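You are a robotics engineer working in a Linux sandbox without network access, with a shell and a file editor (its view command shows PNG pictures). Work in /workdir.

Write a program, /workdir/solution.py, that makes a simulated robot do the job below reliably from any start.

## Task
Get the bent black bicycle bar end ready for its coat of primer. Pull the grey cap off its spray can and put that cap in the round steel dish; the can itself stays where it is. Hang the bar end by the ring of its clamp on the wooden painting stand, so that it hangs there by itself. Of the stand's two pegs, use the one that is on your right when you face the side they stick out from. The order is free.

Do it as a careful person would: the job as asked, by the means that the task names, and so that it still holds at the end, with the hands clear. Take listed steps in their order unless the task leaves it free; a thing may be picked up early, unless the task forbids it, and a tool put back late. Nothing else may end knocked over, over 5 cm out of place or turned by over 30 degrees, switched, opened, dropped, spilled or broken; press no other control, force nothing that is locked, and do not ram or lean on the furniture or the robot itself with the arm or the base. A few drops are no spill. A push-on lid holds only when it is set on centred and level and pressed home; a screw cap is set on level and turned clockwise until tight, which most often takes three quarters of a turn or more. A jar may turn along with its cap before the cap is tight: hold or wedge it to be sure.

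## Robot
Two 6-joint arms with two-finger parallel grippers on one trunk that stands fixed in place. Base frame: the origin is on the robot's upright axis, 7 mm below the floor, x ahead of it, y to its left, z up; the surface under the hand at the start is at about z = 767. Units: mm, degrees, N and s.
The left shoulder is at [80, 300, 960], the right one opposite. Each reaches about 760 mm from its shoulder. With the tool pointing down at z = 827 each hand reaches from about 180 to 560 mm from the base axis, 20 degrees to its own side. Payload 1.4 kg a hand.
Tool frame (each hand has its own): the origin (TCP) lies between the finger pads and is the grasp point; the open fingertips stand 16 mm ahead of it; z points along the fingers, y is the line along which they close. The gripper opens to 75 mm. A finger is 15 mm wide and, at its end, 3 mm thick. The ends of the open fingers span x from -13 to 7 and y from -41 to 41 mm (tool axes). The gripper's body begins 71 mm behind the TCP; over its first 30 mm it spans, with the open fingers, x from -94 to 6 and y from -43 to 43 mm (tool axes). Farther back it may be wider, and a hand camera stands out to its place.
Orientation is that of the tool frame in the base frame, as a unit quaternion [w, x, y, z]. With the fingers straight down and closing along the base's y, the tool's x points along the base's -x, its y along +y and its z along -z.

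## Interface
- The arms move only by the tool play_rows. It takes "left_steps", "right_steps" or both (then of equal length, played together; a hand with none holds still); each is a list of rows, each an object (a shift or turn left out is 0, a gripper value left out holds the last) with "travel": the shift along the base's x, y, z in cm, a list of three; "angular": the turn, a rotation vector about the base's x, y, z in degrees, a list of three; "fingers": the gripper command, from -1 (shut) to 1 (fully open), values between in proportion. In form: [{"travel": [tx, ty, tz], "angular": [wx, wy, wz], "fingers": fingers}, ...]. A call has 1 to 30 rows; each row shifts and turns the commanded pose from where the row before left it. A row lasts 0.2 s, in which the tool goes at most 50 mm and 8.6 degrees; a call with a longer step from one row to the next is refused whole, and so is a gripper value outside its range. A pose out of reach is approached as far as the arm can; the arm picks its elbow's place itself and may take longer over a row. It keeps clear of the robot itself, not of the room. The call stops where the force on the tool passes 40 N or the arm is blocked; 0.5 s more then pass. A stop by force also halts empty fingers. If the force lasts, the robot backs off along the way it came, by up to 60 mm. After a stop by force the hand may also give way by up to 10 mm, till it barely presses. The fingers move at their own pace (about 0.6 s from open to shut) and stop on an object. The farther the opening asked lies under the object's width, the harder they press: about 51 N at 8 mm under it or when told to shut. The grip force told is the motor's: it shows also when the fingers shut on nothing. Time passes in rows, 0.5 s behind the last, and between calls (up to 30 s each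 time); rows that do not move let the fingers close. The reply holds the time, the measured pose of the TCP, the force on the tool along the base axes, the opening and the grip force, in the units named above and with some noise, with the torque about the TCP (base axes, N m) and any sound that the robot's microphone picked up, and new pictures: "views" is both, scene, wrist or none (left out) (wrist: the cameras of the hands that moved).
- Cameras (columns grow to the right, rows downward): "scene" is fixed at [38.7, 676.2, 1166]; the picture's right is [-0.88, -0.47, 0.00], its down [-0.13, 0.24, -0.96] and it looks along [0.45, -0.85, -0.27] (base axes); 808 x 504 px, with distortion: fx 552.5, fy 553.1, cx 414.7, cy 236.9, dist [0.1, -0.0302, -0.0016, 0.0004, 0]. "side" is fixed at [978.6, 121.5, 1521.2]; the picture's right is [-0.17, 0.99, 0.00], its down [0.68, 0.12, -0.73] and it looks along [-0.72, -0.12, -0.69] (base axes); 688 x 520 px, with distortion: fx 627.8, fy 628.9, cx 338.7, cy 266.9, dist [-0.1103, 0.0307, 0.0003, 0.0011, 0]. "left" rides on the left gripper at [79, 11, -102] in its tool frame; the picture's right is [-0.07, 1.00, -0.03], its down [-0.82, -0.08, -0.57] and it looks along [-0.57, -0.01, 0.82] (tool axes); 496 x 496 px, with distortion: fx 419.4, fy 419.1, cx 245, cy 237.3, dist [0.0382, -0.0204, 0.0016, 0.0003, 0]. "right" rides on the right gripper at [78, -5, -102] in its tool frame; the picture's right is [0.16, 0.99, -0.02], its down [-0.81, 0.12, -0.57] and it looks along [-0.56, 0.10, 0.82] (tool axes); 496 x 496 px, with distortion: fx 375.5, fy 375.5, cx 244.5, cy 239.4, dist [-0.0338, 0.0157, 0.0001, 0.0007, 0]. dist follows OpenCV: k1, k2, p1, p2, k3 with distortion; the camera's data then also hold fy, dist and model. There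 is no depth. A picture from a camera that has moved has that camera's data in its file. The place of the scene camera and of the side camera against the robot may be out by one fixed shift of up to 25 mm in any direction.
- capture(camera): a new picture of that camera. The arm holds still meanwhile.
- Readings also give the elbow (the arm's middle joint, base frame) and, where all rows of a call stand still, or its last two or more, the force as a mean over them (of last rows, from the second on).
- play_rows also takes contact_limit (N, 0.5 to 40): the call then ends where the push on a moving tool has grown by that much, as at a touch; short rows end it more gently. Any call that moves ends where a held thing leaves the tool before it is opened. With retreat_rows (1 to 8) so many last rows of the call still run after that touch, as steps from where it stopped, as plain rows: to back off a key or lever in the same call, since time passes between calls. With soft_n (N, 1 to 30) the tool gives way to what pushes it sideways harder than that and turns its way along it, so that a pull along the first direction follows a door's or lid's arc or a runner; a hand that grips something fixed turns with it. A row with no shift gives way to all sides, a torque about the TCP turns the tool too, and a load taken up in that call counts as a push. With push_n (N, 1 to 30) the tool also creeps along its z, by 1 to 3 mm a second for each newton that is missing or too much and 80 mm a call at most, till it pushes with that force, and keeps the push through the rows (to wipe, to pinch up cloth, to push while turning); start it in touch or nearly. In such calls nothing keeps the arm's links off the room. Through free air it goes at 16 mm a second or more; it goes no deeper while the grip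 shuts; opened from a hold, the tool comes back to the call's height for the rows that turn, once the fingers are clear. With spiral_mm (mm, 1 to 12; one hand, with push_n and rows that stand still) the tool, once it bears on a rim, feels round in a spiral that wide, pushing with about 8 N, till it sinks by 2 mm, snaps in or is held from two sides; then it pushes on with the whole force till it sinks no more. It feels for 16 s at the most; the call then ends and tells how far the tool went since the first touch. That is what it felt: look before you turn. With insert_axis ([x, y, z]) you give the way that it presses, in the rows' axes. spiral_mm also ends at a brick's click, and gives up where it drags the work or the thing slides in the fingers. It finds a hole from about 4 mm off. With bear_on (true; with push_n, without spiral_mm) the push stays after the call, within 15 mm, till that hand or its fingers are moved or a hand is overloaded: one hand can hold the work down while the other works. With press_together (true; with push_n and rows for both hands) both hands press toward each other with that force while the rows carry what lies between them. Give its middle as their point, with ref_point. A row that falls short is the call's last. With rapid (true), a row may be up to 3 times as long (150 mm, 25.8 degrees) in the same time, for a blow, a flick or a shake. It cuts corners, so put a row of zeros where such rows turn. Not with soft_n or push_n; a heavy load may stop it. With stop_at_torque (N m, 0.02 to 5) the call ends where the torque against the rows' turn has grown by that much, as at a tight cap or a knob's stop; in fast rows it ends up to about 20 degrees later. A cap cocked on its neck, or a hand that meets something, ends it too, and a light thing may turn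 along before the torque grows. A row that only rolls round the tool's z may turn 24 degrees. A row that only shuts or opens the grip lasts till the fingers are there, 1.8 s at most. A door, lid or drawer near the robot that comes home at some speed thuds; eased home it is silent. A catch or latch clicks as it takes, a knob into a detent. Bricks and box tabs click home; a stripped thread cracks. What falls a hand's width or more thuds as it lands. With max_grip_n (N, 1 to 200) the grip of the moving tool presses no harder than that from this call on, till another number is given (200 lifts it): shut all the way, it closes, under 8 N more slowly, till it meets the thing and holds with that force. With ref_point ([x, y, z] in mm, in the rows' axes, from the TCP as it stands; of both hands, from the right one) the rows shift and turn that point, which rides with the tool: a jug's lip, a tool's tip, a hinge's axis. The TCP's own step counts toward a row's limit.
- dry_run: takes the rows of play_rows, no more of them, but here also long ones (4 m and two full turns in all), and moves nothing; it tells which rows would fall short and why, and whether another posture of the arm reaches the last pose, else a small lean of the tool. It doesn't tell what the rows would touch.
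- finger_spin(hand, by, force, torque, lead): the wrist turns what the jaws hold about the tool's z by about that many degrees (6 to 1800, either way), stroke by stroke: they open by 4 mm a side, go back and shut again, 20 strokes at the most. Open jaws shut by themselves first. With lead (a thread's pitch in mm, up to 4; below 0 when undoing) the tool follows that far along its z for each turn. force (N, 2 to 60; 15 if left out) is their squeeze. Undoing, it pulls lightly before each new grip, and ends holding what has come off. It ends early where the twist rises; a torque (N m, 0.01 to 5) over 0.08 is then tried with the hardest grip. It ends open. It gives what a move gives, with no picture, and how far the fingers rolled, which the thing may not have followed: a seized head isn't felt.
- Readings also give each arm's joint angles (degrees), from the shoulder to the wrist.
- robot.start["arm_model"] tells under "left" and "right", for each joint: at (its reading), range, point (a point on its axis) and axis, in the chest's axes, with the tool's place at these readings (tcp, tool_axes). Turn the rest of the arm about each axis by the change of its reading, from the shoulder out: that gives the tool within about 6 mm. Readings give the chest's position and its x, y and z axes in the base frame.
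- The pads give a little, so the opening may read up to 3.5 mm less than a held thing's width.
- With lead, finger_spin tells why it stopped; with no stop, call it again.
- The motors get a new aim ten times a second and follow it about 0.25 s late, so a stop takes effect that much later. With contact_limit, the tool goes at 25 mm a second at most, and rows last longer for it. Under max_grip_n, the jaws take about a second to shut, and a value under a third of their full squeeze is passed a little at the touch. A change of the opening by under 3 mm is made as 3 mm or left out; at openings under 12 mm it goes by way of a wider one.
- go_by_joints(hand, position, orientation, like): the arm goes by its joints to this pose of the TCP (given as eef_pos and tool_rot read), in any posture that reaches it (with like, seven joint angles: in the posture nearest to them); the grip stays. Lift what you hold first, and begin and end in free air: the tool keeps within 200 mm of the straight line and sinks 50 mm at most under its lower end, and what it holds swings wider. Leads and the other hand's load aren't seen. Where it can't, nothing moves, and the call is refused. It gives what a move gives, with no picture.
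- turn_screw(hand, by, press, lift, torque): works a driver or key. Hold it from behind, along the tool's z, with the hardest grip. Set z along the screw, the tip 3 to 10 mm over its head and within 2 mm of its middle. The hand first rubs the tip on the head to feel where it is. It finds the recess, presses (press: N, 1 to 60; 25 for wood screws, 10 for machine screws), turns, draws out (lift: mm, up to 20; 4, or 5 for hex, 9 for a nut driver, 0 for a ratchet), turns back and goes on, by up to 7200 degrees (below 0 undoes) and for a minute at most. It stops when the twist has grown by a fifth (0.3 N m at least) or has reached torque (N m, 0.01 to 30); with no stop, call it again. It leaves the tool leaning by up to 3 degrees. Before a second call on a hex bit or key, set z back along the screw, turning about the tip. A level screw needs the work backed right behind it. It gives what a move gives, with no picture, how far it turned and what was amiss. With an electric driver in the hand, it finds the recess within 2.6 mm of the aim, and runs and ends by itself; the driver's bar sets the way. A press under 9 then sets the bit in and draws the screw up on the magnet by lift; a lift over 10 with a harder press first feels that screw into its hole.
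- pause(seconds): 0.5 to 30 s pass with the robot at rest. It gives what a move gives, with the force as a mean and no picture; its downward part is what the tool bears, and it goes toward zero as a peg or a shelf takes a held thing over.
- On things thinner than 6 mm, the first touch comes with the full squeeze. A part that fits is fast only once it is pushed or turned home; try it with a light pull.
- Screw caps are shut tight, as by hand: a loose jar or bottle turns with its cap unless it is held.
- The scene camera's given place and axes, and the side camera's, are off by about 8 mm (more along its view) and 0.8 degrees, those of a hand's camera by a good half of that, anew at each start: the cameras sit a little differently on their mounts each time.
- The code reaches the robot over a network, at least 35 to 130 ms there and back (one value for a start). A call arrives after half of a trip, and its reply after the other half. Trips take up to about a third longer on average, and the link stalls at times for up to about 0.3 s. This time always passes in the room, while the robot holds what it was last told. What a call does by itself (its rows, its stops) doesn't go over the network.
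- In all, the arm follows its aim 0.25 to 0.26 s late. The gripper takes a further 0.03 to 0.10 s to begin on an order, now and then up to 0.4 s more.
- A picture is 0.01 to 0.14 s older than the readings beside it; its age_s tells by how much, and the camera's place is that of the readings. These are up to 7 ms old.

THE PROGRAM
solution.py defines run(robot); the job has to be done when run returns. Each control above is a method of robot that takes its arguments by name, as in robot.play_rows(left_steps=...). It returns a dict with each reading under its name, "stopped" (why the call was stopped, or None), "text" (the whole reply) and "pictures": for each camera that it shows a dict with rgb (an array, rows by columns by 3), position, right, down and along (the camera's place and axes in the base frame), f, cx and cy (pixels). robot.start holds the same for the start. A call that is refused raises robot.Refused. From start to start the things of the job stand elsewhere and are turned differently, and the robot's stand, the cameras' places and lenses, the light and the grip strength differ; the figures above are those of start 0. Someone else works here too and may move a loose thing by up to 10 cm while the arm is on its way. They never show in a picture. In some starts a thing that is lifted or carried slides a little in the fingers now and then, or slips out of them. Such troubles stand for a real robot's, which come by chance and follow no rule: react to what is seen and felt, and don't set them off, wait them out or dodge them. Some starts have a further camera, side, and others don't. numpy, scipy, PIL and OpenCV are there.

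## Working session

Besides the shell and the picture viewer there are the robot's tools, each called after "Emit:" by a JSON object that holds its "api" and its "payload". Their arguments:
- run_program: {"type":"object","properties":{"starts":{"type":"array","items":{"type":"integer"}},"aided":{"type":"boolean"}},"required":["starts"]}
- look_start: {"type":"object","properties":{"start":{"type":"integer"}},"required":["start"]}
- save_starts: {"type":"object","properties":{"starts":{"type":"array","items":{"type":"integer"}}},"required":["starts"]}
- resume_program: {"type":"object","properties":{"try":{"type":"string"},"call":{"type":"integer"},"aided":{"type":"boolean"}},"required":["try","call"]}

Start 0 reads:
time_s: 0.0
left_eef_pos: [397.7, 298.8, 885.9]
left_tool_rot: [0.002, 0.004, 1.0, 0.0]
left_force: [0.0, 0.5, 0.4]
left_moment: [0.01, 0.04, 0.02]
left_gripper_width: 75.0
left_gripper_force: 0.1
left_joint angles: [0.3, 26.6, 0.0, 93.2, 60.0, 90.0, -0.3]
left_elbow: [198.1, 299.1, 1196.1]
right_eef_pos: [397.1, -301.4, 884.8]
right_tool_rot: [0.001, 0.0, 1.0, 0.003]
right_force: [-0.3, -0.1, -0.1]
right_moment: [-0.01, 0.02, -0.02]
right_gripper_width: 75.0
right_gripper_force: 0.0
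right_joint angles: [-0.3, 26.7, 0.0, 93.3, 59.9, 89.6, -0.4]
right_elbow: [199.0, -301.0, 1196.1]
chest position: [-0.0, -0.1, 959.9]
chest axes: [[1.0, 0.0, 0.0], [0.0, 1.0, 0.0], [0.0, 0.0, 1.0]]
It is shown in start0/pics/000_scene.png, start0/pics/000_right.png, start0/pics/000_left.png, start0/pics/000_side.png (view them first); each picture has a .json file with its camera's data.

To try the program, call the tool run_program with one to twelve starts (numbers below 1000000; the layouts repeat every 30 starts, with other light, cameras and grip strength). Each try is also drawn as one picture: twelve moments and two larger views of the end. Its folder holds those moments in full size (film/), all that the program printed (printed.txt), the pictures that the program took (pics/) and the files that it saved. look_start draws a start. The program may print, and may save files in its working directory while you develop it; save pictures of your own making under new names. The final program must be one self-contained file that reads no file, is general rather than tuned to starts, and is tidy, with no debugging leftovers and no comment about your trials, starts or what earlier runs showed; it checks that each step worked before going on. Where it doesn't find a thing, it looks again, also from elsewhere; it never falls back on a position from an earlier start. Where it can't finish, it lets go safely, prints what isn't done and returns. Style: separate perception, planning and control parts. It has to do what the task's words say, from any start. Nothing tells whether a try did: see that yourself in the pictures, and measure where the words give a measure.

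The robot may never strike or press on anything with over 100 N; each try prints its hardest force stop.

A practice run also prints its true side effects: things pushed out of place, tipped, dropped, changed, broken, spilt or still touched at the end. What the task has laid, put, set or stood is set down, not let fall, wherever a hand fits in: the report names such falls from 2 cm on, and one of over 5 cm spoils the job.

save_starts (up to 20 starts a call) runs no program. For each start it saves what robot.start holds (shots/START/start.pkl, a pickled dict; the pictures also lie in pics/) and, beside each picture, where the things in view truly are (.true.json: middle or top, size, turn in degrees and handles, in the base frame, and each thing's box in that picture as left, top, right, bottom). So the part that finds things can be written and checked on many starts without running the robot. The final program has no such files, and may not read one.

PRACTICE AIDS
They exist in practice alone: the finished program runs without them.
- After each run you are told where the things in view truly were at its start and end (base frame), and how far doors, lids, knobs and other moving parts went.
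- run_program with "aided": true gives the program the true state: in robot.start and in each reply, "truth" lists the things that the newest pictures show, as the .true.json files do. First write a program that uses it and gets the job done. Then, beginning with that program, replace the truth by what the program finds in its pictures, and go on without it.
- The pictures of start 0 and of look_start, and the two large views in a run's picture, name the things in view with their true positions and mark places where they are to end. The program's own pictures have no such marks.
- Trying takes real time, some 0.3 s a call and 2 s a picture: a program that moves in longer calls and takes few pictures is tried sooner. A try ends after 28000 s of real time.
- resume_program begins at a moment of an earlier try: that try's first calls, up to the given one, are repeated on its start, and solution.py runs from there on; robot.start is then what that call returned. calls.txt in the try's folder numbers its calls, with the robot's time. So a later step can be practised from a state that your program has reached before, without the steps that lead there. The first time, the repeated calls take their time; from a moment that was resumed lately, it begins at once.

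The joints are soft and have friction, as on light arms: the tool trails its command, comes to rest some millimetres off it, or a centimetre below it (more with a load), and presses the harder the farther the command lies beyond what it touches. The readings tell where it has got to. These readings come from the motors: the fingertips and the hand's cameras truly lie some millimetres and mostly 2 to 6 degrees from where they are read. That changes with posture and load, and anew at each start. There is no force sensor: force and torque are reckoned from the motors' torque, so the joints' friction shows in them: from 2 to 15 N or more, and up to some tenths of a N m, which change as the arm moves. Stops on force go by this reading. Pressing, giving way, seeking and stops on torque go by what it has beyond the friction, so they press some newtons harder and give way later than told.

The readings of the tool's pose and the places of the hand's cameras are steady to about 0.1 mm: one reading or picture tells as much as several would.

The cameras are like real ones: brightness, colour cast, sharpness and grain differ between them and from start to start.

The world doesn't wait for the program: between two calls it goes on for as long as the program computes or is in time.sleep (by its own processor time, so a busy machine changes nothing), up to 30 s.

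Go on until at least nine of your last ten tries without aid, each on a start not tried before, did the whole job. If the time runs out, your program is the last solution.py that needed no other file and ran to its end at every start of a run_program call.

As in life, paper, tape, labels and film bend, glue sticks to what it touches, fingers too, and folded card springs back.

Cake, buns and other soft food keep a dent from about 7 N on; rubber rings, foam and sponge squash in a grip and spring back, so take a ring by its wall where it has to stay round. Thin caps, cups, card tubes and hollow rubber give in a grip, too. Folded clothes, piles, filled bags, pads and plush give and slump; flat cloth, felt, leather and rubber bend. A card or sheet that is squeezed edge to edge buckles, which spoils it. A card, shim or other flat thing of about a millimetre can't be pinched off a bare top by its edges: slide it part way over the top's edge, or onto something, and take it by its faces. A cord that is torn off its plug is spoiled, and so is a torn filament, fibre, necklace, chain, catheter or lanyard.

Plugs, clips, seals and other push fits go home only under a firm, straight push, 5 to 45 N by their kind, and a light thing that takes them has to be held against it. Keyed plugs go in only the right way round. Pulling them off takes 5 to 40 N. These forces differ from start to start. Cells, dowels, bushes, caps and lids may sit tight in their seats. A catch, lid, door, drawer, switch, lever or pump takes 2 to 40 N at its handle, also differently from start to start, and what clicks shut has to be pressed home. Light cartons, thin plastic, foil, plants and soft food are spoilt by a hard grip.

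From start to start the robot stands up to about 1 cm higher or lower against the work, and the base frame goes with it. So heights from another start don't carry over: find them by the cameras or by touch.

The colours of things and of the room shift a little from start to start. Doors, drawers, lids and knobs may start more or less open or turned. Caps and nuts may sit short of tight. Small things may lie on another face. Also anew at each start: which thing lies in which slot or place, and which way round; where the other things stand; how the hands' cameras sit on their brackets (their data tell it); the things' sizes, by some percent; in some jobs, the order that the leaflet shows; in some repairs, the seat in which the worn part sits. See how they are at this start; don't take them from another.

```bash
cd /workdir && ls -laR . | head -60 && cat start0/pics/*.json
```

```text
.:
total 16
drwxr-xr-x  4 agent agent 4096 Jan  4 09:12 .
drwxr-xr-x 22 root  root  4096 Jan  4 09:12 ..
drwxr-xr-x  2 agent agent 4096 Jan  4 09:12 pics
drwxr-xr-x  3 agent agent 4096 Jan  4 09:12 start0

./pics:
total 8
drwxr-xr-x 2 agent agent 4096 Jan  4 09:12 .
drwxr-xr-x 4 agent agent 4096 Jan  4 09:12 ..

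./start0:
total 12
drwxr-xr-x 3 agent agent 4096 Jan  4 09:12 .
drwxr-xr-x 4 agent agent 4096 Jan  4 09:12 ..
drwxr-xr-x 2 agent agent 4096 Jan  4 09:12 pics

./start0/pics:
total 1584
drwxr-xr-x 2 agent agent   4096 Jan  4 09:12 .
drwxr-xr-x 3 agent agent   4096 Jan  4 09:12 ..
-rw-r--r-- 1 agent agent    273 Jan  1  1970 000_left.json
-rw-r--r-- 1 agent agent 349419 Jan  1  1970 000_left.png
-rw-r--r-- 1 agent agent    274 Jan  1  1970 000_right.json
-rw-r--r-- 1 agent agent 245591 Jan  1  1970 000_right.png
-rw-r--r-- 1 agent agent    272 Jan  1  1970 000_scene.json
-rw-r--r-- 1 agent agent 521298 Jan  1  1970 000_scene.png
-rw-r--r-- 1 agent agent    273 Jan  1  1970 000_side.json
-rw-r--r-- 1 agent agent 472838 Jan  1  1970 000_side.png
{"position": [318.5, 309.3, 986.1], "right": [0.0791, 0.9963, 0.0336], "down": [0.8141, -0.084, 0.5746], "along": [0.5753, -0.0181, -0.8177], "f": 419.4, "cx": 245.0, "cy": 237.3, "fy": 419.1, "dist": [0.0382, -0.0204, 0.0016, 0.0003, 0], "model": "radial", "age_s": 0.033}{"position": [318.3, -306.9, 986.8], "right": [-0.1559, 0.9875, 0.0257], "down": [0.8118, 0.1133, 0.5728], "along": [0.5627, 0.1102, -0.8193], "f": 375.5, "cx": 244.5, "cy": 239.4, "fy": 375.5, "dist": [-0.0338, 0.0157, 0.0001, 0.0007, 0], "model": "radial", "age_s": 0.013}{"position": [38.7, 676.2, 1166.0], "right": [-0.8847, -0.4662, 0.0], "down": [-0.1276, 0.2421, -0.9618], "along": [0.4484, -0.8509, -0.2737], "f": 552.5, "cx": 414.7, "cy": 236.9, "fy": 553.1, "dist": [0.1, -0.0302, -0.0016, 0.0004, 0], "model": "radial", "age_s": 0.059}{"position": [978.6, 121.5, 1521.2], "right": [-0.1713, 0.9852, 0.0], "down": [0.6761, 0.1176, -0.7273], "along": [-0.7166, -0.1246, -0.6863], "f": 627.8, "cx": 338.7, "cy": 266.9, "fy": 628.9, "dist": [-0.1103, 0.0307, 0.0003, 0.0011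, 0], "model": "radial", "age_s": 0.07}
```

View /workdir/start0/pics/000_scene.png

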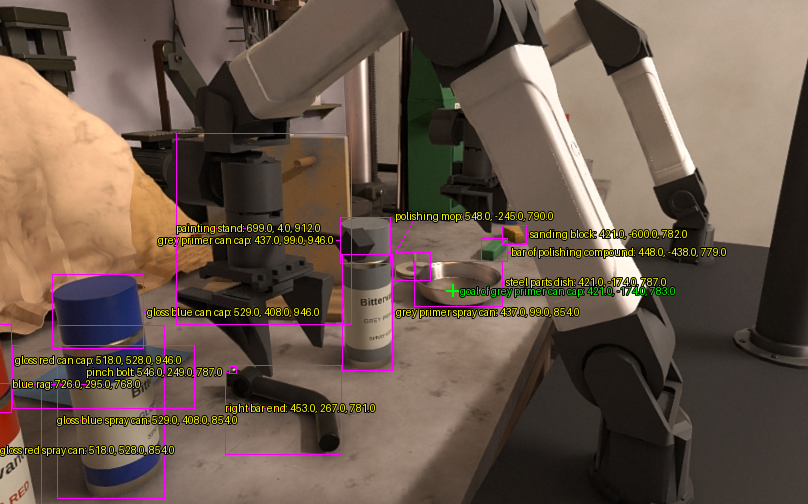

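View /workdir/start0/pics/000_side.png

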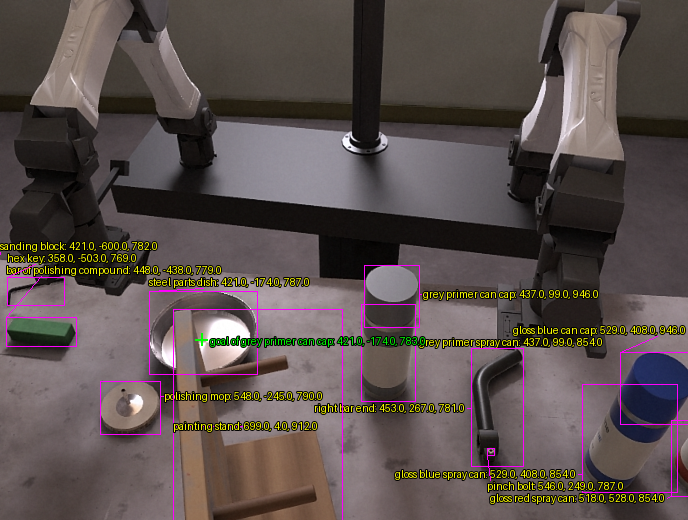

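View /workdir/start0/pics/000_left.png

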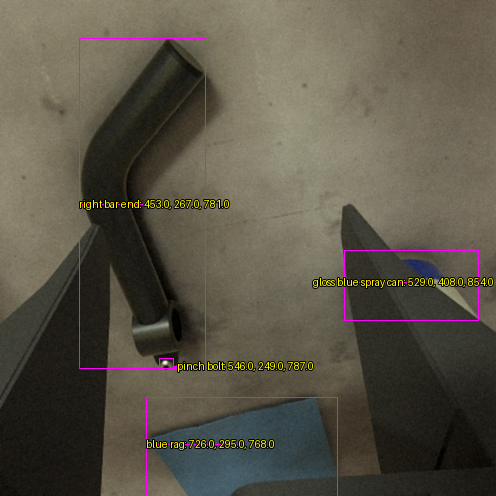

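View /workdir/start0/pics/000_right.png

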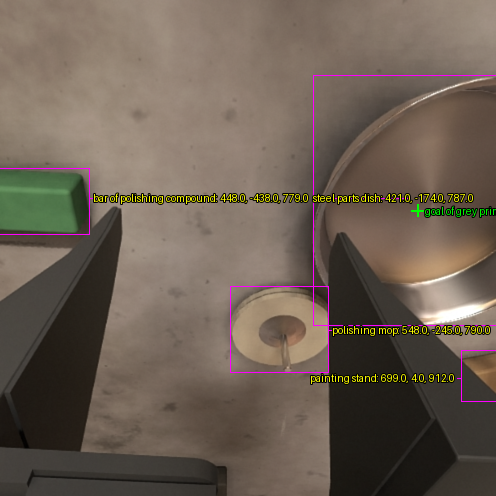

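Emit:
{"api": "save_starts", "payload": {"starts": [0,1,2,3,4,5,6,7,8,9,10,11,12,13,14,15,16,17,18,19]}}

```text
shots/0: start.pkl, pics/000_scene.true.json, pics/000_right.true.json, pics/000_left.true.json, pics/000_side.true.json
shots/1: start.pkl, pics/000_scene.true.json, pics/000_right.true.json, pics/000_left.true.json, pics/000_side.true.json
shots/2: start.pkl, pics/000_scene.true.json, pics/000_right.true.json, pics/000_left.true.json, pics/000_side.true.json
shots/3: start.pkl, pics/000_scene.true.json, pics/000_right.true.json, pics/000_left.true.json, pics/000_side.true.json
shots/4: start.pkl, pics/000_scene.true.json, pics/000_right.true.json, pics/000_left.true.json, pics/000_side.true.json
shots/5: start.pkl, pics/000_scene.true.json, pics/000_right.true.json, pics/000_left.true.json, pics/000_side.true.json
shots/6: start.pkl, pics/000_scene.true.json, pics/000_right.true.json, pics/000_left.true.json, pics/000_side.true.json
shots/7: start.pkl, pics/000_scene.true.json, pics/000_right.true.json, pics/000_left.true.json, pics/000_side.true.json
shots/8: start.pkl, pics/000_scene.true.json, pics/000_right.true.json, pics/000_left.true.json, pics/000_side.true.json
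shots/9: start.pkl, pics/000_scene.true.json, pics/000_right.true.json, pics/000_left.true.json, pics/000_side.true.json
shots/10: start.pkl, pics/000_scene.true.json, pics/000_right.true.json, pics/000_left.true.json, pics/000_side.true.json
shots/11: start.pkl, pics/000_scene.true.json, pics/000_right.true.json, pics/000_left.true.json, pics/000_side.true.json
shots/12: start.pkl, pics/000_scene.true.json, pics/000_right.true.json, pics/000_left.true.json, pics/000_side.true.json
shots/13: start.pkl, pics/000_scene.true.json, pics/000_right.true.json, pics/000_left.true.json, pics/000_side.true.json
shots/14: start.pkl, pics/000_scene.true.json, pics/000_right.true.json, pics/000_left.true.json, pics/000_side.true.json
shots/15: start.pkl, pics/000_scene.true.json, pics/000_right.true.json, pics/000_left.true.json, pics/000_side.true.json
shots/16: start.pkl, pics/000_scene.true.json, pics/000_right.true.json, pics/000_left.true.json, pics/000_side.true.json
shots/17: start.pkl, pics/000_scene.true.json, pics/000_right.true.json, pics/000_left.true.json, pics/000_side.true.json
shots/18: start.pkl, pics/000_scene.true.json, pics/000_right.true.json, pics/000_left.true.json, pics/000_side.true.json
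shots/19: start.pkl, pics/000_scene.true.json, pics/000_right.true.json, pics/000_left.true.json, pics/000_side.true.json
```

```bash
cd /workdir && ls -R shots | head -40; ls pics | head; nproc; free -g; python3 -c "import cv2, scipy, numpy; print(cv2.__version__, scipy.__version__, numpy.__version__)"; pip list 2>/dev/null
```

```text
shots:
0
1
10
11
12
13
14
15
16
17
18
19
2
3
4
5
6
7
8
9

shots/0:
pics
start.pkl

shots/0/pics:
000_left.json
000_left.png
000_left.true.json
000_right.json
000_right.png
000_right.true.json
000_scene.json
000_scene.png
000_scene.true.json
000_side.json
000_side.png
000_side.true.json

2
               total        used        free      shared  buff/cache   available
Mem:               3           0           3           0           0           3
Swap:              0           0           0
4.12.0 1.16.1 2.3.5
```

```bash
cd /workdir && cat shots/0/pics/000_scene.true.json; echo; cat shots/0/pics/000_side.true.json; echo; python3 -c "
import pickle
d=pickle.load(open('shots/0/start.pkl','rb'))
for k,v in d.items():
    if k=='pictures':
        for c,p in v.items():
            print(c,{a:(b if a!='rgb' else b.shape) for a,b in p.items()})
    else: print(k,v)
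"
```

```text
{"time_s": 0.0, "things": [{"name": "grey primer spray can", "centre": [437.0, 99.0, 854.0], "size": [66.0, 66.0, 175.0], "yaw": -104.0, "tilt": 0, "foot_top_z": [767.0, 942.0], "box": [342, 254, 392, 370]}, {"name": "grey primer can cap", "centre": [437.0, 99.0, 946.0], "size": [65.0, 65.0, 45.0], "yaw": -104.0, "tilt": 0, "foot_top_z": [923.0, 968.0], "box": [340, 217, 390, 263]}, {"name": "steel parts dish", "centre": [421.0, -174.0, 787.0], "size": [159.0, 155.0, 41.0], "yaw": 9.0, "tilt": 0, "foot_top_z": [767.0, 808.0], "box": [414, 261, 502, 306]}, {"name": "right bar end", "centre": [453.0, 267.0, 781.0], "size": [196.0, 83.0, 33.0], "yaw": -173.0, "tilt": 4, "foot_top_z": [758.0, 804.0], "box": [225, 365, 341, 454]}, {"name": "right dowel", "top": [634.0, -23.0, 1027.0], "size": [12.0, 80.0], "yaw": -157.0}, {"name": "gloss blue spray can", "centre": [529.0, 408.0, 854.0], "size": [66.0, 66.0, 175.0], "yaw": -37.0, "tilt": 0, "foot_top_z": [767.0, 942.0], "box": [57, 325, 164, 498]}, {"name": "bar of polishing compound", "centre": [448.0, -438.0, 779.0], "size": [100.0, 30.0, 25.0], "yaw": -87.0, "tilt": 0, "foot_top_z": [767.0, 792.0], "box": [481, 238, 507, 261]}, {"name": "pinch bolt", "centre": [546.0, 249.0, 787.0], "size": [9.0, 9.0, 23.0], "yaw": -173.0, "tilt": 4, "foot_top_z": [775.0, 799.0], "box": [229, 366, 236, 373]}, {"name": "gloss blue can cap", "centre": [529.0, 408.0, 946.0], "size": [65.0, 65.0, 45.0], "yaw": -37.0, "tilt": 0, "foot_top_z": [923.0, 968.0], "box": [52, 274, 143, 348]}, {"name": "polishing mop", "centre": [548.0, -245.0, 790.0], "size": [82.0, 82.0, 46.0], "yaw": -62.0, "tilt": 0, "foot_top_z": [767.0, 813.0], "box": [395, 252, 430, 280]}, {"name": "hex key", "centre": [358.0, -503.0, 769.0], "size": [95.0, 36.0,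 5.0], "yaw": -62.0, "tilt": 0, "foot_top_z": [767.0, 772.0], "handles": [[340.0, -502.0, 769.0]]}, {"name": "gloss red spray can", "centre": [518.0, 528.0, 854.0], "size": [66.0, 66.0, 175.0], "yaw": -95.0, "tilt": 0, "foot_top_z": [767.0, 942.0], "box": [-31, 383, 41, 516]}, {"name": "gloss red can cap", "centre": [518.0, 528.0, 946.0], "size": [65.0, 65.0, 45.0], "yaw": -95.0, "tilt": 0, "foot_top_z": [923.0, 968.0], "box": [-28, 324, 11, 412]}, {"name": "sanding block", "centre": [421.0, -600.0, 782.0], "size": [110.0, 62.0, 30.0], "yaw": -130.0, "tilt": 0, "foot_top_z": [767.0, 797.0], "box": [502, 225, 526, 244]}, {"name": "blue rag", "centre": [726.0, 295.0, 768.0], "corners": [[813.0, 235.0, 768.0], [786.0, 381.0, 768.0], [639.0, 355.0, 768.0], [666.0, 208.0, 768.0]], "top_z": 768.0, "own_corners": [[639.0, 355.0, 768.0], [666.0, 208.0, 768.0], [813.0, 235.0, 768.0], [786.0, 381.0, 768.0]], "lies_open": 1.0, "box": [12, 345, 194, 408]}, {"name": "painting stand", "centre": [699.0, 4.0, 912.0], "size": [280.0, 150.0, 290.0], "yaw": -157.0, "tilt": 0, "foot_top_z": [767.0, 1057.0], "box": [176, 133, 351, 324]}]}
{"time_s": 0.0, "things": [{"name": "grey primer spray can", "centre": [437.0, 99.0, 854.0], "size": [66.0, 66.0, 175.0], "yaw": -104.0, "tilt": 0, "foot_top_z": [767.0, 942.0], "box": [361, 304, 415, 401]}, {"name": "grey primer can cap", "centre": [437.0, 99.0, 946.0], "size": [65.0, 65.0, 45.0], "yaw": -104.0, "tilt": 0, "foot_top_z": [923.0, 968.0], "box": [364, 265, 419, 327]}, {"name": "steel parts dish", "centre": [421.0, -174.0, 787.0], "size": [159.0, 155.0, 41.0], "yaw": 9.0, "tilt": 0, "foot_top_z": [767.0, 808.0], "box": [149, 291, 257, 374]}, {"name": "right bar end", "centre": [453.0, 267.0, 781.0], "size": [196.0, 83.0, 33.0], "yaw": -173.0,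 "tilt": 4, "foot_top_z": [758.0, 804.0], "box": [471, 348, 523, 466]}, {"name": "right dowel", "top": [634.0, -23.0, 1027.0], "size": [12.0, 80.0], "yaw": -157.0}, {"name": "gloss blue spray can", "centre": [529.0, 408.0, 854.0], "size": [66.0, 66.0, 175.0], "yaw": -37.0, "tilt": 0, "foot_top_z": [767.0, 942.0], "box": [582, 384, 677, 492]}, {"name": "bar of polishing compound", "centre": [448.0, -438.0, 779.0], "size": [100.0, 30.0, 25.0], "yaw": -87.0, "tilt": 0, "foot_top_z": [767.0, 792.0], "box": [6, 317, 76, 346]}, {"name": "pinch bolt", "centre": [546.0, 249.0, 787.0], "size": [9.0, 9.0, 23.0], "yaw": -173.0, "tilt": 4, "foot_top_z": [775.0, 799.0], "box": [487, 448, 494, 455]}, {"name": "gloss blue can cap", "centre": [529.0, 408.0, 946.0], "size": [65.0, 65.0, 45.0], "yaw": -37.0, "tilt": 0, "foot_top_z": [923.0, 968.0], "box": [620, 352, 694, 424]}, {"name": "polishing mop", "centre": [548.0, -245.0, 790.0], "size": [82.0, 82.0, 46.0], "yaw": -62.0, "tilt": 0, "foot_top_z": [767.0, 813.0], "box": [100, 381, 160, 434]}, {"name": "hex key", "centre": [358.0, -503.0, 769.0], "size": [95.0, 36.0, 5.0], "yaw": -62.0, "tilt": 0, "foot_top_z": [767.0, 772.0], "handles": [[340.0, -502.0, 769.0]], "box": [7, 277, 64, 305]}, {"name": "gloss red spray can", "centre": [518.0, 528.0, 854.0], "size": [66.0, 66.0, 175.0], "yaw": -95.0, "tilt": 0, "foot_top_z": [767.0, 942.0], "box": [671, 420, 701, 496]}, {"name": "gloss red can cap", "centre": [518.0, 528.0, 946.0], "size": [65.0, 65.0, 45.0], "yaw": -95.0, "tilt": 0, "foot_top_z": [923.0, 968.0]}, {"name": "sanding block", "centre": [421.0, -600.0, 782.0], "size": [110.0, 62.0, 30.0], "yaw": -130.0, "tilt": 0, "foot_top_z": [767.0, 797.0], "box": [-24, 287, -6, 329]}, {"name": "blue rag", "centre": [726.0, 295.0, 768.0], "corners":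 [[813.0, 235.0, 768.0], [786.0, 381.0, 768.0], [639.0, 355.0, 768.0], [666.0, 208.0, 768.0]], "top_z": 768.0, "own_corners": [[639.0, 355.0, 768.0], [666.0, 208.0, 768.0], [813.0, 235.0, 768.0], [786.0, 381.0, 768.0]], "lies_open": 1.0}, {"name": "painting stand", "centre": [699.0, 4.0, 912.0], "size": [280.0, 150.0, 290.0], "yaw": -157.0, "tilt": 0, "foot_top_z": [767.0, 1057.0], "box": [173, 309, 342, 544]}]}
stopped None
text time_s: 0.0
left_eef_pos: [397.7, 298.8, 885.9]
left_tool_rot: [0.002, 0.004, 1.0, 0.0]
left_force: [0.0, 0.5, 0.4]
left_moment: [0.01, 0.04, 0.02]
left_gripper_width: 75.0
left_gripper_force: 0.1
left_joint angles: [0.3, 26.6, 0.0, 93.2, 60.0, 90.0, -0.3]
left_elbow: [198.1, 299.1, 1196.1]
right_eef_pos: [397.1, -301.4, 884.8]
right_tool_rot: [0.001, 0.0, 1.0, 0.003]
right_force: [-0.3, -0.1, -0.1]
right_moment: [-0.01, 0.02, -0.02]
right_gripper_width: 75.0
right_gripper_force: 0.0
right_joint angles: [-0.3, 26.7, 0.0, 93.3, 59.9, 89.6, -0.4]
right_elbow: [199.0, -301.0, 1196.1]
chest position: [-0.0, -0.1, 959.9]
chest axes: [[1.0, 0.0, 0.0], [0.0, 1.0, 0.0], [0.0, 0.0, 1.0]]
time_s 0.0
left_eef_pos [397.7, 298.8, 885.9]
left_tool_rot [0.002, 0.004, 1.0, 0.0]
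left_force [0.0, 0.5, 0.4]
left_moment [0.01, 0.04, 0.02]
left_gripper_width 75.0
left_gripper_force 0.1
left_joint angles [0.3, 26.6, 0.0, 93.2, 60.0, 90.0, -0.3]
left_elbow [198.1, 299.1, 1196.1]
right_eef_pos [397.1, -301.4, 884.8]
right_tool_rot [0.001, 0.0, 1.0, 0.003]
right_force [-0.3, -0.1, -0.1]
right_moment [-0.01, 0.02, -0.02]
right_gripper_width 75.0
right_gripper_force 0.0
right_joint angles [-0.3, 26.7, 0.0, 93.3, 59.9, 89.6, -0.4]
right_elbow [199.0, -301.0, 1196.1]
chest position [-0.0, -0.1, 959.9]
chest axes [[1.0, 0.0, 0.0], [0.0, 1.0, 0.0], [0.0, 0.0, 1.0]]
scene {'position': array([  38.7,  676.2, 1166. ]), 'right': array([-0.8847, -0.4662,  0.    ]), 'down': array([-0.1276,  0.2421, -0.9618]), 'along': array([ 0.4484, -0.8509, -0.2737]), 'f': 552.5, 'cx': 414.7, 'cy': 236.9, 'fy': 553.1, 'dist': array([ 0.1   , -0.0302, -0.0016,  0.0004,  0.    ]), 'model': 'radial', 'age_s': 0.059, 'rgb': (504, 808, 3)}
right {'position': array([ 318.3, -306.9,  986.8]), 'right': array([-0.1559,  0.9875,  0.0257]), 'down': array([0.8118, 0.1133, 0.5728]), 'along': array([ 0.5627,  0.1102, -0.8193]), 'f': 375.5, 'cx': 244.5, 'cy': 239.4, 'fy': 375.5, 'dist': array([-0.0338,  0.0157,  0.0001,  0.0007,  0.    ]), 'model': 'radial', 'age_s': 0.013, 'rgb': (496, 496, 3)}
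left {'position': array([318.5, 309.3, 986.1]), 'right': array([0.0791, 0.9963, 0.0336]), 'down': array([ 0.8141, -0.084 ,  0.5746]), 'along': array([ 0.5753, -0.0181, -0.8177]), 'f': 419.4, 'cx': 245.0, 'cy': 237.3, 'fy': 419.1, 'dist': array([ 0.0382, -0.0204,  0.0016,  0.0003,  0.    ]), 'model': 'radial', 'age_s': 0.033, 'rgb': (496, 496, 3)}
side {'position': array([ 978.6,  121.5, 1521.2]), 'right': array([-0.1713,  0.9852,  0.    ]), 'down': array([ 0.6761,  0.1176, -0.7273]), 'along': array([-0.7166, -0.1246, -0.6863]), 'f': 627.8, 'cx': 338.7, 'cy': 266.9, 'fy': 628.9, 'dist': array([-0.1103,  0.0307,  0.0003,  0.0011,  0.    ]), 'model': 'radial', 'age_s': 0.07, 'rgb': (520, 688, 3)}
arm_model {'left': {'at': [0.26, 26.64, 0.0, 93.15, 59.99, 90.03, -0.26], 'range': [[-148.0, 173.0], [-88.0, 118.0], [0.0, 0.0], [2.0, 175.0], [-88.0, 88.0], [2.0, 178.0], [-118.0, 118.0]], 'point': [[60.0, 300.0, -40.9], [80.0, 299.9, 0.0], [80.0, 299.9, 0.0], [198.4, 299.3, 236.0], [440.8, 298.2, 166.3], [480.6, 298.1, 92.5], [441.2, 298.3, 57.0]], 'axis': [[0.0, 0.0, -1.0], [0.0045, 1.0, 0.0], [0.0, 0.0, 0.0], [0.0045, 1.0, 0.0], [0.0045, 1.0, 0.0], [1.0, -0.0045, 0.0038], [-0.0038, -0.0004, 1.0]], 'slides': [False, False, False, False, False, False, False], 'tcp': [397.7, 298.7, -74.1], 'tool_axes': [[-1.0, 0.0091, -0.0038], [0.0091, 1.0, 0.0005], [0.0038, 0.0004, -1.0]]}, 'right': {'at': [-0.35, 26.72, 0.0, 93.33, 59.89, 89.62, -0.37], 'range': [[-148.0, 173.0], [-88.0, 118.0], [0.0, 0.0], [2.0, 175.0], [-88.0, 88.0], [2.0, 178.0], [-118.0, 118.0]], 'point': [[60.0, -300.0, -40.9], [80.0, -300.1, 0.0], [80.0, -300.1, 0.0], [198.7, -300.8, 235.8], [440.8, -302.3, 165.1], [480.4, -302.6, 91.1], [440.9, -302.1, 55.8]], 'axis': [[0.0, 0.0, 1.0], [0.0061, 1.0, 0.0], [0.0, 0.0, 0.0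], [0.0061, 1.0, 0.0], [0.0061, 1.0, 0.0], [-1.0, 0.0061, -0.001], [0.0011, 0.0065, -1.0]], 'slides': [False, False, False, False, False, False, False], 'tcp': [397.0, -301.3, -75.3], 'tool_axes': [[-1.0, -0.0004, -0.0011], [-0.0004, 1.0, 0.0065], [0.0011, 0.0065, -1.0]]}}
```

Emit:
{"api": "save_starts", "payload": {"starts": [20,21,22,23,24,25,26,27,28,29,30,31,32,33,34,35,36,37,38,39]}}

```text
shots/20: start.pkl, pics/000_scene.true.json, pics/000_right.true.json, pics/000_left.true.json, pics/000_side.true.json
shots/21: start.pkl, pics/000_scene.true.json, pics/000_right.true.json, pics/000_left.true.json, pics/000_side.true.json
shots/22: start.pkl, pics/000_scene.true.json, pics/000_right.true.json, pics/000_left.true.json, pics/000_side.true.json
shots/23: start.pkl, pics/000_scene.true.json, pics/000_right.true.json, pics/000_left.true.json, pics/000_side.true.json
shots/24: start.pkl, pics/000_scene.true.json, pics/000_right.true.json, pics/000_left.true.json, pics/000_side.true.json
shots/25: start.pkl, pics/000_scene.true.json, pics/000_right.true.json, pics/000_left.true.json, pics/000_side.true.json
shots/26: start.pkl, pics/000_scene.true.json, pics/000_right.true.json, pics/000_left.true.json, pics/000_side.true.json
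shots/27: start.pkl, pics/000_scene.true.json, pics/000_right.true.json, pics/000_left.true.json, pics/000_side.true.json
shots/28: start.pkl, pics/000_scene.true.json, pics/000_right.true.json, pics/000_left.true.json, pics/000_side.true.json
shots/29: start.pkl, pics/000_scene.true.json, pics/000_right.true.json, pics/000_left.true.json, pics/000_side.true.json
shots/30: start.pkl, pics/000_scene.true.json, pics/000_right.true.json, pics/000_left.true.json, pics/000_side.true.json
shots/31: start.pkl, pics/000_scene.true.json, pics/000_right.true.json, pics/000_left.true.json, pics/000_side.true.json
shots/32: start.pkl, pics/000_scene.true.json, pics/000_right.true.json, pics/000_left.true.json, pics/000_side.true.json
shots/33: start.pkl, pics/000_scene.true.json, pics/000_right.true.json, pics/000_left.true.json, pics/000_side.true.json
shots/34: start.pkl, pics/000_scene.true.json, pics/000_right.true.json, pics/000_left.true.json, pics/000_side.true.json
shots/35: start.pkl, pics/000_scene.true.json, pics/000_right.true.json, pics/000_left.true.json, pics/000_side.true.json
shots/36: start.pkl, pics/000_scene.true.json, pics/000_right.true.json, pics/000_left.true.json, pics/000_side.true.json
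shots/37: start.pkl, pics/000_scene.true.json, pics/000_right.true.json, pics/000_left.true.json, pics/000_side.true.json
shots/38: start.pkl, pics/000_scene.true.json, pics/000_right.true.json, pics/000_left.true.json, pics/000_side.true.json
shots/39: start.pkl, pics/000_scene.true.json, pics/000_right.true.json, pics/000_left.true.json, pics/000_side.true.json
```

```bash
cd /workdir && mkdir -p dev && cat > dev/tr.py <<'E'
import json,glob,pickle,os
def truth(s):
    T={}
    for f in glob.glob(f'/workdir/shots/{s}/pics/*.true.json'):
        for t in json.load(open(f))['things']:
            T.setdefault(t['name'],t)
    return T
def start(s): return pickle.load(open(f'/workdir/shots/{s}/start.pkl','rb'))
E
cd dev && python3 -c "
from tr import *
for s in range(40):
    T=truth(s); d=start(s)
    def f(n):
        t=T.get(n)
        if not t: return None
        return [int(v) for v in t.get('centre',t.get('top'))],int(t['yaw']),[int(v) for v in t['size']]
    print(s,'side' in d, 'cap',f('grey primer can cap'),'dish',f('steel parts dish'))
    print('    bar',[(n,f(n),T[n]['tilt']) for n in T if 'bar end' in n],'bolt',f('pinch bolt')[0])
    print('    stand',f('painting stand'),[(n,f(n)) for n in T if 'dowel' in n], 'cam',d['scene']['position'],d['scene']['along'])
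"
```

```text
0 False cap ([437, 99, 946], -104, [65, 65, 45]) dish ([421, -174, 787], 9, [159, 155, 41])
    bar [('right bar end', ([453, 267, 781], -173, [196, 83, 33]), 4)] bolt [546, 249, 787]Traceback (most recent call last):
  File "<string>", line 11, in <module>
    print('    stand',f('painting stand'),[(n,f(n)) for n in T if 'dowel' in n], 'cam',d['scene']['position'],d['scene']['along'])
                                                                                       ~^^^^^^^^^
KeyError: 'scene'
```

```bash
cd /workdir/dev && python3 -c "
from tr import *
for s in range(40):
    T=truth(s); d=start(s)['pictures']
    def f(n):
        t=T.get(n)
        if not t: return None
        return [int(v) for v in t.get('centre',t.get('top'))],int(t['yaw']),[int(v) for v in t['size']]
    print(s,'side' in d, 'cap',f('grey primer can cap'),'dish',f('steel parts dish'))
    print('    bar',[(n[:2],f(n),T[n]['tilt']) for n in T if 'bar end' in n],'bolt',(f('pinch bolt') or [0])[0])
    print('    stand',f('painting stand'),[(n[:2],f(n)) for n in T if 'dowel' in n], 'cam',d['scene']['position'].round(),d['scene']['along'].round(2))
"
```

```text
0 True cap ([437, 99, 946], -104, [65, 65, 45]) dish ([421, -174, 787], 9, [159, 155, 41])
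    bar [('ri', ([453, 267, 781], -173, [196, 83, 33]), 4)] bolt [546, 249, 787]
    stand ([699, 4, 912], -157, [280, 150, 290]) [('ri', ([634, -23, 1027], -157, [12, 80]))] cam [  39.  676. 1166.] [ 0.45 -0.85 -0.27]
1 True cap ([461, -39, 931], -65, [65, 65, 45]) dish ([586, -158, 774], -36, [139, 135, 45])
    bar [('ri', ([386, 188, 766], -135, [196, 83, 33]), 4)] bolt [470, 232, 773]
    stand ([729, 117, 897], -116, [280, 150, 290]) [('ri', ([698, 54, 1012], -116, [12, 80]))] cam [ 800.  701. 1123.] [-0.47 -0.86 -0.19]
2 True cap ([489, -18, 931], -6, [65, 65, 45]) dish ([379, -242, 772], -54, [149, 145, 40])
    bar [('ri', ([498, 202, 766], 176, [196, 83, 33]), 4)] bolt [586, 168, 773]
    stand ([712, -76, 897], -159, [280, 150, 290]) [('ri', ([647, -101, 1012], -159, [12, 80]))] cam [1009.  460. 1239.] [-0.73 -0.58 -0.36]
3 True cap ([361, 70, 937], -7, [65, 65, 45]) dish ([462, -73, 778], -90, [158, 154, 39])
    bar [('ri', ([536, 245, 773], 178, [196, 83, 33]), 4)] bolt [624, 213, 779]
    stand ([732, -56, 903], -161, [280, 150, 290]) [('ri', ([666, -78, 1019], -161, [12, 80]))] cam [1116.  280. 1146.] [-0.91 -0.34 -0.23]
4 True cap ([478, -42, 934], 70, [65, 65, 45]) dish ([394, -269, 775], 5, [156, 152, 40])
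    bar [('ri', ([498, 260, 770], 173, [196, 83, 33]), 4)] bolt [584, 220, 776]
    stand ([706, -28, 900], -165, [280, 150, 290]) [('ri', ([638, -47, 1016], -165, [12, 80]))] cam [ 839.  595. 1310.] [-0.54 -0.69 -0.48]
5 True cap ([444, 136, 932], -24, [65, 65, 45]) dish ([313, -183, 775], 127, [144, 140, 44])
    bar [('ri', ([451, 271, 767], -174, [196, 83, 33]), 4)] bolt [543, 253, 774]
    stand ([674, 29, 898], -154, [280, 150, 290]) [('ri', ([611, -2, 1013], -154, [12, 80]))] cam [ 856.  536. 1269.] [-0.58 -0.68 -0.45]
6 True cap ([459, -89, 929], 139, [65, 65, 45]) dish ([409, -343, 772], -47, [157, 153, 43])
    bar [('ri', ([481, 180, 764], -178, [196, 83, 33]), 4)] bolt [571, 155, 771]
    stand ([712, -80, 895], -159, [280, 150, 290]) [('ri', ([647, -105, 1010], -159, [12, 80]))] cam [1200. -118. 1290.] [-0.92  0.03 -0.39]
7 True cap ([498, -28, 930], 160, [65, 65, 45]) dish ([419, -165, 773], -80, [148, 144, 43])
    bar [('ri', ([542, 223, 765], 177, [196, 83, 33]), 4)] bolt [630, 190, 772]
    stand ([732, -62, 896], -164, [280, 150, 290]) [('ri', ([665, -81, 1011], -164, [12, 80]))] cam [1334.  485. 1410.] [-0.8  -0.41 -0.44]
8 True cap ([398, 203, 949], -171, [65, 65, 45]) dish ([451, -131, 791], -172, [140, 136, 41])
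    bar [('ri', ([486, 324, 784], 177, [196, 83, 33]), 4)] bolt [574, 291, 791]
    stand ([708, 68, 915], -153, [280, 150, 290]) [('ri', ([646, 35, 1030], -153, [12, 80]))] cam [1145.  332. 1196.] [-0.91 -0.32 -0.27]
9 True cap ([470, 148, 941], 165, [65, 65, 45]) dish ([419, -203, 783], -154, [159, 155, 42])
    bar [('ri', ([529, 244, 776], -176, [196, 83, 33]), 4)] bolt [621, 223, 783]
    stand None [('ri', ([695, -40, 1022], -159, [12, 80]))] cam [1127.  204. 1303.] [-0.86 -0.2  -0.46]
10 True cap ([415, -66, 934], 157, [65, 65, 45]) dish ([338, -256, 777], -78, [141, 138, 44])
    bar [('ri', ([484, 177, 769], 170, [196, 83, 33]), 4)] bolt [568, 133, 775]
    stand ([686, -110, 900], -159, [280, 150, 290]) [('ri', ([621, -135, 1015], -159, [12, 80]))] cam [1124.  114. 1253.] [-0.92 -0.13 -0.37]
11 True cap ([391, -39, 942], 134, [65, 65, 45]) dish ([388, -205, 783], -1, [157, 154, 39])
    bar [('ri', ([454, 318, 778], -174, [196, 83, 33]), 4)] bolt [546, 299, 784]
    stand None [('ri', ([630, 24, 1024], -155, [12, 80]))] cam [-358.  818. 1391.] [ 0.62 -0.69 -0.37]
12 True cap ([463, -75, 944], -167, [65, 65, 45]) dish ([456, -228, 785], 162, [153, 149, 40])
    bar [('ri', ([538, 207, 780], -174, [196, 83, 33]), 4)] bolt [631, 189, 786]
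    stand None [('ri', ([734, -58, 1026], -159, [12, 80]))] cam [1049.  517. 1121.] [-0.7  -0.69 -0.17]
13 True cap ([454, -1, 933], -126, [65, 65, 45]) dish ([441, -188, 774], -114, [151, 147, 39])
    bar [('ri', ([533, 204, 769], 179, [196, 83, 33]), 4)] bolt [622, 174, 775]
    stand ([767, -75, 900], -156, [280, 150, 290]) [('ri', ([703, -104, 1015], -156, [12, 80]))] cam [ 941.  908. 1452.] [-0.39 -0.81 -0.44]
14 True cap ([429, -70, 943], -178, [65, 65, 45]) dish ([529, -213, 784], -138, [145, 141, 39])
    bar [('ri', ([551, 201, 779], -176, [196, 83, 33]), 4)] bolt [643, 179, 785]
    stand None [('ri', ([741, -76, 1025], -159, [12, 80]))] cam [1214.  217. 1221.] [-0.92 -0.25 -0.31]
15 True cap ([547, -17, 933], 144, [65, 65, 45]) dish ([419, -271, 775], -179, [157, 153, 42])
    bar [('ri', ([577, 208, 768], -179, [196, 83, 33]), 4)] bolt [668, 181, 775]
    stand ([757, -91, 899], -164, [280, 150, 290]) [('ri', ([690, -111, 1014], -164, [12, 80]))] cam [1198.   99. 1246.] [-0.92 -0.1  -0.37]
16 True cap ([413, 15, 938], -27, [65, 65, 45]) dish ([344, -147, 782], -124, [147, 144, 44])
    bar [('ri', ([477, 224, 774], -176, [196, 83, 33]), 4)] bolt [569, 202, 780]
    stand ([696, -16, 905], -152, [280, 150, 290]) [('ri', ([634, -48, 1020], -152, [12, 80]))] cam [1218.  584. 1422.] [-0.73 -0.52 -0.44]
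17 True cap ([461, -34, 941], 37, [65, 65, 45]) dish ([449, -240, 783], 61, [149, 145, 43])
    bar [('ri', ([515, 251, 776], 174, [196, 83, 33]), 4)] bolt [602, 213, 783]
    stand ([736, -33, 907], -157, [280, 150, 290]) [('ri', ([671, -61, 1022], -157, [12, 80]))] cam [ 870.  619. 1259.] [-0.55 -0.74 -0.39]
18 True cap ([435, 96, 940], -26, [65, 65, 45]) dish ([376, -188, 782], -146, [157, 153, 42])
    bar [('ri', ([529, 261, 775], 176, [196, 83, 33]), 4)] bolt [617, 227, 782]
    stand ([745, -13, 906], -160, [280, 150, 290]) [('ri', ([679, -37, 1021], -160, [12, 80]))] cam [ 999.  441. 1299.] [-0.7  -0.53 -0.48]
19 True cap ([452, 205, 940], -63, [65, 65, 45]) dish ([368, 60, 784], -62, [146, 142, 45])
    bar [('ri', ([231, 484, 776], -145, [196, 83, 33]), 4)] bolt 0
    stand ([571, 414, 906], -118, [280, 150, 290]) [('ri', ([537, 352, 1022], -118, [12, 80]))] cam [-172. 1168. 1492.] [ 0.41 -0.78 -0.48]
20 True cap ([463, -134, 933], -68, [65, 65, 45]) dish ([601, -170, 775], -151, [145, 141, 42])
    bar [('ri', ([402, 194, 769], -148, [196, 83, 33]), 4)] bolt [494, 218, 775]
    stand ([749, 117, 899], -125, [280, 150, 290]) [('ri', ([710, 59, 1015], -125, [12, 80]))] cam [ 778. -670. 1270.] [-0.35  0.84 -0.41]
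21 True cap ([436, -75, 937], -175, [65, 65, 45]) dish ([369, -339, 778], -67, [143, 139, 40])
    bar [('ri', ([505, 185, 772], 178, [196, 83, 33]), 4)] bolt [594, 154, 778]
    stand ([685, -101, 903], -164, [280, 150, 290]) [('ri', ([618, -120, 1018], -164, [12, 80]))] cam [1167. -191. 1323.] [-0.9   0.12 -0.43]
22 True cap ([449, 67, 940], 64, [65, 65, 45]) dish ([416, -224, 783], -91, [156, 152, 45])
    bar [('ri', ([566, 220, 775], 179, [196, 83, 33]), 4)] bolt [655, 190, 782]
    stand ([784, -68, 906], -165, [280, 150, 290]) [('ri', ([716, -86, 1021], -165, [12, 80]))] cam [1129.  382. 1168.] [-0.84 -0.48 -0.26]
23 True cap ([492, 43, 945], -40, [65, 65, 45]) dish ([369, -210, 787], -47, [146, 142, 42])
    bar [('ri', ([494, 216, 780], 178, [196, 83, 33]), 4)] bolt [583, 185, 787]
    stand ([707, -87, 911], -160, [280, 150, 290]) [('ri', ([641, -111, 1026], -160, [12, 80]))] cam [ 986.  497. 1137.] [-0.69 -0.69 -0.21]
24 True cap ([584, -66, 929], 104, [65, 65, 45]) dish ([595, -229, 772], -120, [150, 146, 44])
    bar [('ri', ([394, 205, 765], -135, [196, 83, 33]), 4)] bolt [478, 249, 771]
    stand ([738, 160, 895], -117, [280, 150, 290]) [('ri', ([707, 97, 1011], -117, [12, 80]))] cam [ 788. -723. 1196.] [-0.33  0.89 -0.33]
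25 True cap ([330, -72, 930], -135, [65, 65, 45]) dish ([370, -256, 773], 154, [141, 138, 43])
    bar [('ri', ([501, 260, 766], 174, [196, 83, 33]), 4)] bolt [587, 222, 772]
    stand ([701, -22, 896], -161, [280, 150, 290]) [('ri', ([634, -44, 1012], -161, [12, 80]))] cam [ 795.  602. 1312.] [-0.5  -0.71 -0.49]
26 True cap ([453, -87, 933], -21, [65, 65, 45]) dish ([607, -222, 774], -97, [152, 148, 41])
    bar [('ri', ([444, 173, 768], -135, [196, 83, 33]), 4)] bolt [528, 216, 775]
    stand ([765, 124, 899], -116, [280, 150, 290]) [('ri', ([735, 61, 1014], -116, [12, 80]))] cam [ 784. -763. 1119.] [-0.36  0.91 -0.22]
27 True cap ([452, 30, 936], 34, [65, 65, 45]) dish ([387, -105, 777], 70, [149, 146, 40])
    bar [('ri', ([521, 194, 772], 170, [196, 83, 33]), 4)] bolt [605, 151, 778]
    stand ([718, -78, 902], -168, [280, 150, 290]) [('ri', ([650, -93, 1018], -168, [12, 80]))] cam [ 910.  474. 1265.] [-0.64 -0.64 -0.43]
28 True cap ([448, 12, 940], -58, [65, 65, 45]) dish ([356, -257, 782], 72, [150, 147, 43])
    bar [('ri', ([447, 257, 775], -175, [196, 83, 33]), 4)] bolt [539, 236, 781]
    stand ([672, -16, 906], -159, [280, 150, 290]) [('ri', ([607, -41, 1021], -159, [12, 80]))] cam [ 891.  485. 1323.] [-0.62 -0.6  -0.5 ]
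29 True cap ([447, 31, 944], 166, [65, 65, 45]) dish ([374, -156, 788], -78, [153, 149, 44])
    bar [('ri', ([497, 299, 780], -180, [196, 83, 33]), 4)] bolt [587, 271, 786]
    stand None [('ri', ([681, -8, 1026], -154, [12, 80]))] cam [ 971.  542. 1212.] [-0.69 -0.64 -0.33]
30 True cap ([437, 99, 946], -104, [65, 65, 45]) dish ([421, -174, 787], 9, [159, 155, 41])
    bar [('ri', ([453, 267, 781], -173, [196, 83, 33]), 4)] bolt [546, 249, 787]
    stand ([699, 4, 912], -157, [280, 150, 290]) [('ri', ([634, -23, 1027], -157, [12, 80]))] cam [1107.  273. 1205.] [-0.91 -0.29 -0.29]
31 True cap ([461, -39, 931], -65, [65, 65, 45]) dish ([586, -158, 774], -36, [139, 135, 45])
    bar [('ri', ([386, 188, 766], -135, [196, 83, 33]), 4)] bolt [470, 232, 773]
    stand ([729, 117, 897], -116, [280, 150, 290]) [('ri', ([698, 54, 1012], -116, [12, 80]))] cam [ 748.  681. 1276.] [-0.4  -0.82 -0.41]
32 True cap ([489, -18, 931], -6, [65, 65, 45]) dish ([379, -242, 772], -54, [149, 145, 40])
    bar [('ri', ([498, 202, 766], 176, [196, 83, 33]), 4)] bolt [586, 168, 773]
    stand ([712, -76, 897], -159, [280, 150, 290]) [('ri', ([647, -101, 1012], -159, [12, 80]))] cam [1029.  425. 1247.] [-0.76 -0.53 -0.38]
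33 True cap ([361, 70, 937], -7, [65, 65, 45]) dish ([462, -73, 778], -90, [158, 154, 39])
    bar [('ri', ([536, 245, 773], 178, [196, 83, 33]), 4)] bolt [624, 213, 779]
    stand ([732, -56, 903], -161, [280, 150, 290]) [('ri', ([666, -78, 1019], -161, [12, 80]))] cam [1095.  198. 1300.] [-0.85 -0.22 -0.48]
34 True cap ([478, -42, 934], 70, [65, 65, 45]) dish ([394, -269, 775], 5, [156, 152, 40])
    bar [('ri', ([498, 260, 770], 173, [196, 83, 33]), 4)] bolt [584, 220, 776]
    stand ([706, -28, 900], -165, [280, 150, 290]) [('ri', ([638, -47, 1016], -165, [12, 80]))] cam [  46. -717. 1221.] [ 0.45  0.82 -0.34]
35 True cap ([444, 136, 932], -24, [65, 65, 45]) dish ([313, -183, 775], 127, [144, 140, 44])
    bar [('ri', ([451, 271, 767], -174, [196, 83, 33]), 4)] bolt [543, 253, 774]
    stand ([674, 29, 898], -154, [280, 150, 290]) [('ri', ([611, -2, 1013], -154, [12, 80]))] cam [ 935.  435. 1289.] [-0.71 -0.52 -0.48]
36 True cap ([459, -89, 929], 139, [65, 65, 45]) dish ([409, -343, 772], -47, [157, 153, 43])
    bar [('ri', ([481, 180, 764], -178, [196, 83, 33]), 4)] bolt [571, 155, 771]
    stand ([712, -80, 895], -159, [280, 150, 290]) [('ri', ([647, -105, 1010], -159, [12, 80]))] cam [1139.  326. 1152.] [-0.88 -0.43 -0.22]
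37 True cap ([498, -28, 930], 160, [65, 65, 45]) dish ([419, -165, 773], -80, [148, 144, 43])
    bar [('ri', ([542, 223, 765], 177, [196, 83, 33]), 4)] bolt [630, 190, 772]
    stand ([732, -62, 896], -164, [280, 150, 290]) [('ri', ([665, -81, 1011], -164, [12, 80]))] cam [1072.  269. 1291.] [-0.82 -0.32 -0.48]
38 True cap ([398, 203, 949], -171, [65, 65, 45]) dish ([451, -131, 791], -172, [140, 136, 41])
    bar [('ri', ([486, 324, 784], 177, [196, 83, 33]), 4)] bolt [574, 291, 791]
    stand ([708, 68, 915], -153, [280, 150, 290]) [('ri', ([646, 35, 1030], -153, [12, 80]))] cam [1086.  473. 1131.] [-0.86 -0.48 -0.18]
39 True cap ([470, 148, 941], 165, [65, 65, 45]) dish ([419, -203, 783], -154, [159, 155, 42])
    bar [('ri', ([529, 244, 776], -176, [196, 83, 33]), 4)] bolt [621, 223, 783]
    stand None [('ri', ([695, -40, 1022], -159, [12, 80]))] cam [ 967.  558. 1152.] [-0.66 -0.71 -0.24]
```

```bash
cd /workdir/dev && cat > sheet.py <<'E'
import cv2,numpy as np,sys
def sheet(imgs,cols,w,h,out,labels=None):
    rows=(len(imgs)+cols-1)//cols
    S=np.zeros((rows*h,cols*w,3),np.uint8)
    for i,im in enumerate(imgs):
        if isinstance(im,str): im=cv2.imread(im)
        if im is None: continue
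        k=min(w/im.shape[1],h/im.shape[0]); im=cv2.resize(im,None,fx=k,fy=k,interpolation=cv2.INTER_AREA)[:h,:w]
        if labels: cv2.putText(im,str(labels[i]),(4,18),0,0.6,(0,255,255),2)
        S[i//cols*h:i//cols*h+im.shape[0],i%cols*w:i%cols*w+im.shape[1]]=im
    cv2.imwrite(out,S)
if __name__=='__main__':
    sheet(sys.argv[5:],int(sys.argv[2]),int(sys.argv[3]),int(sys.argv[4]),sys.argv[1],[f.split('/')[-1][:-4] for f in sys.argv[5:]])
E
python3 -c "
from sheet import *
sheet([f'../shots/{s}/pics/000_scene.png' for s in range(1,13)],3,600,380,'s1.jpg',range(1,13))
sheet([f'../shots/{s}/pics/000_side.png' for s in range(1,13)],4,480,370,'s2.jpg',range(1,13))
"
```

```text
(no output)
```

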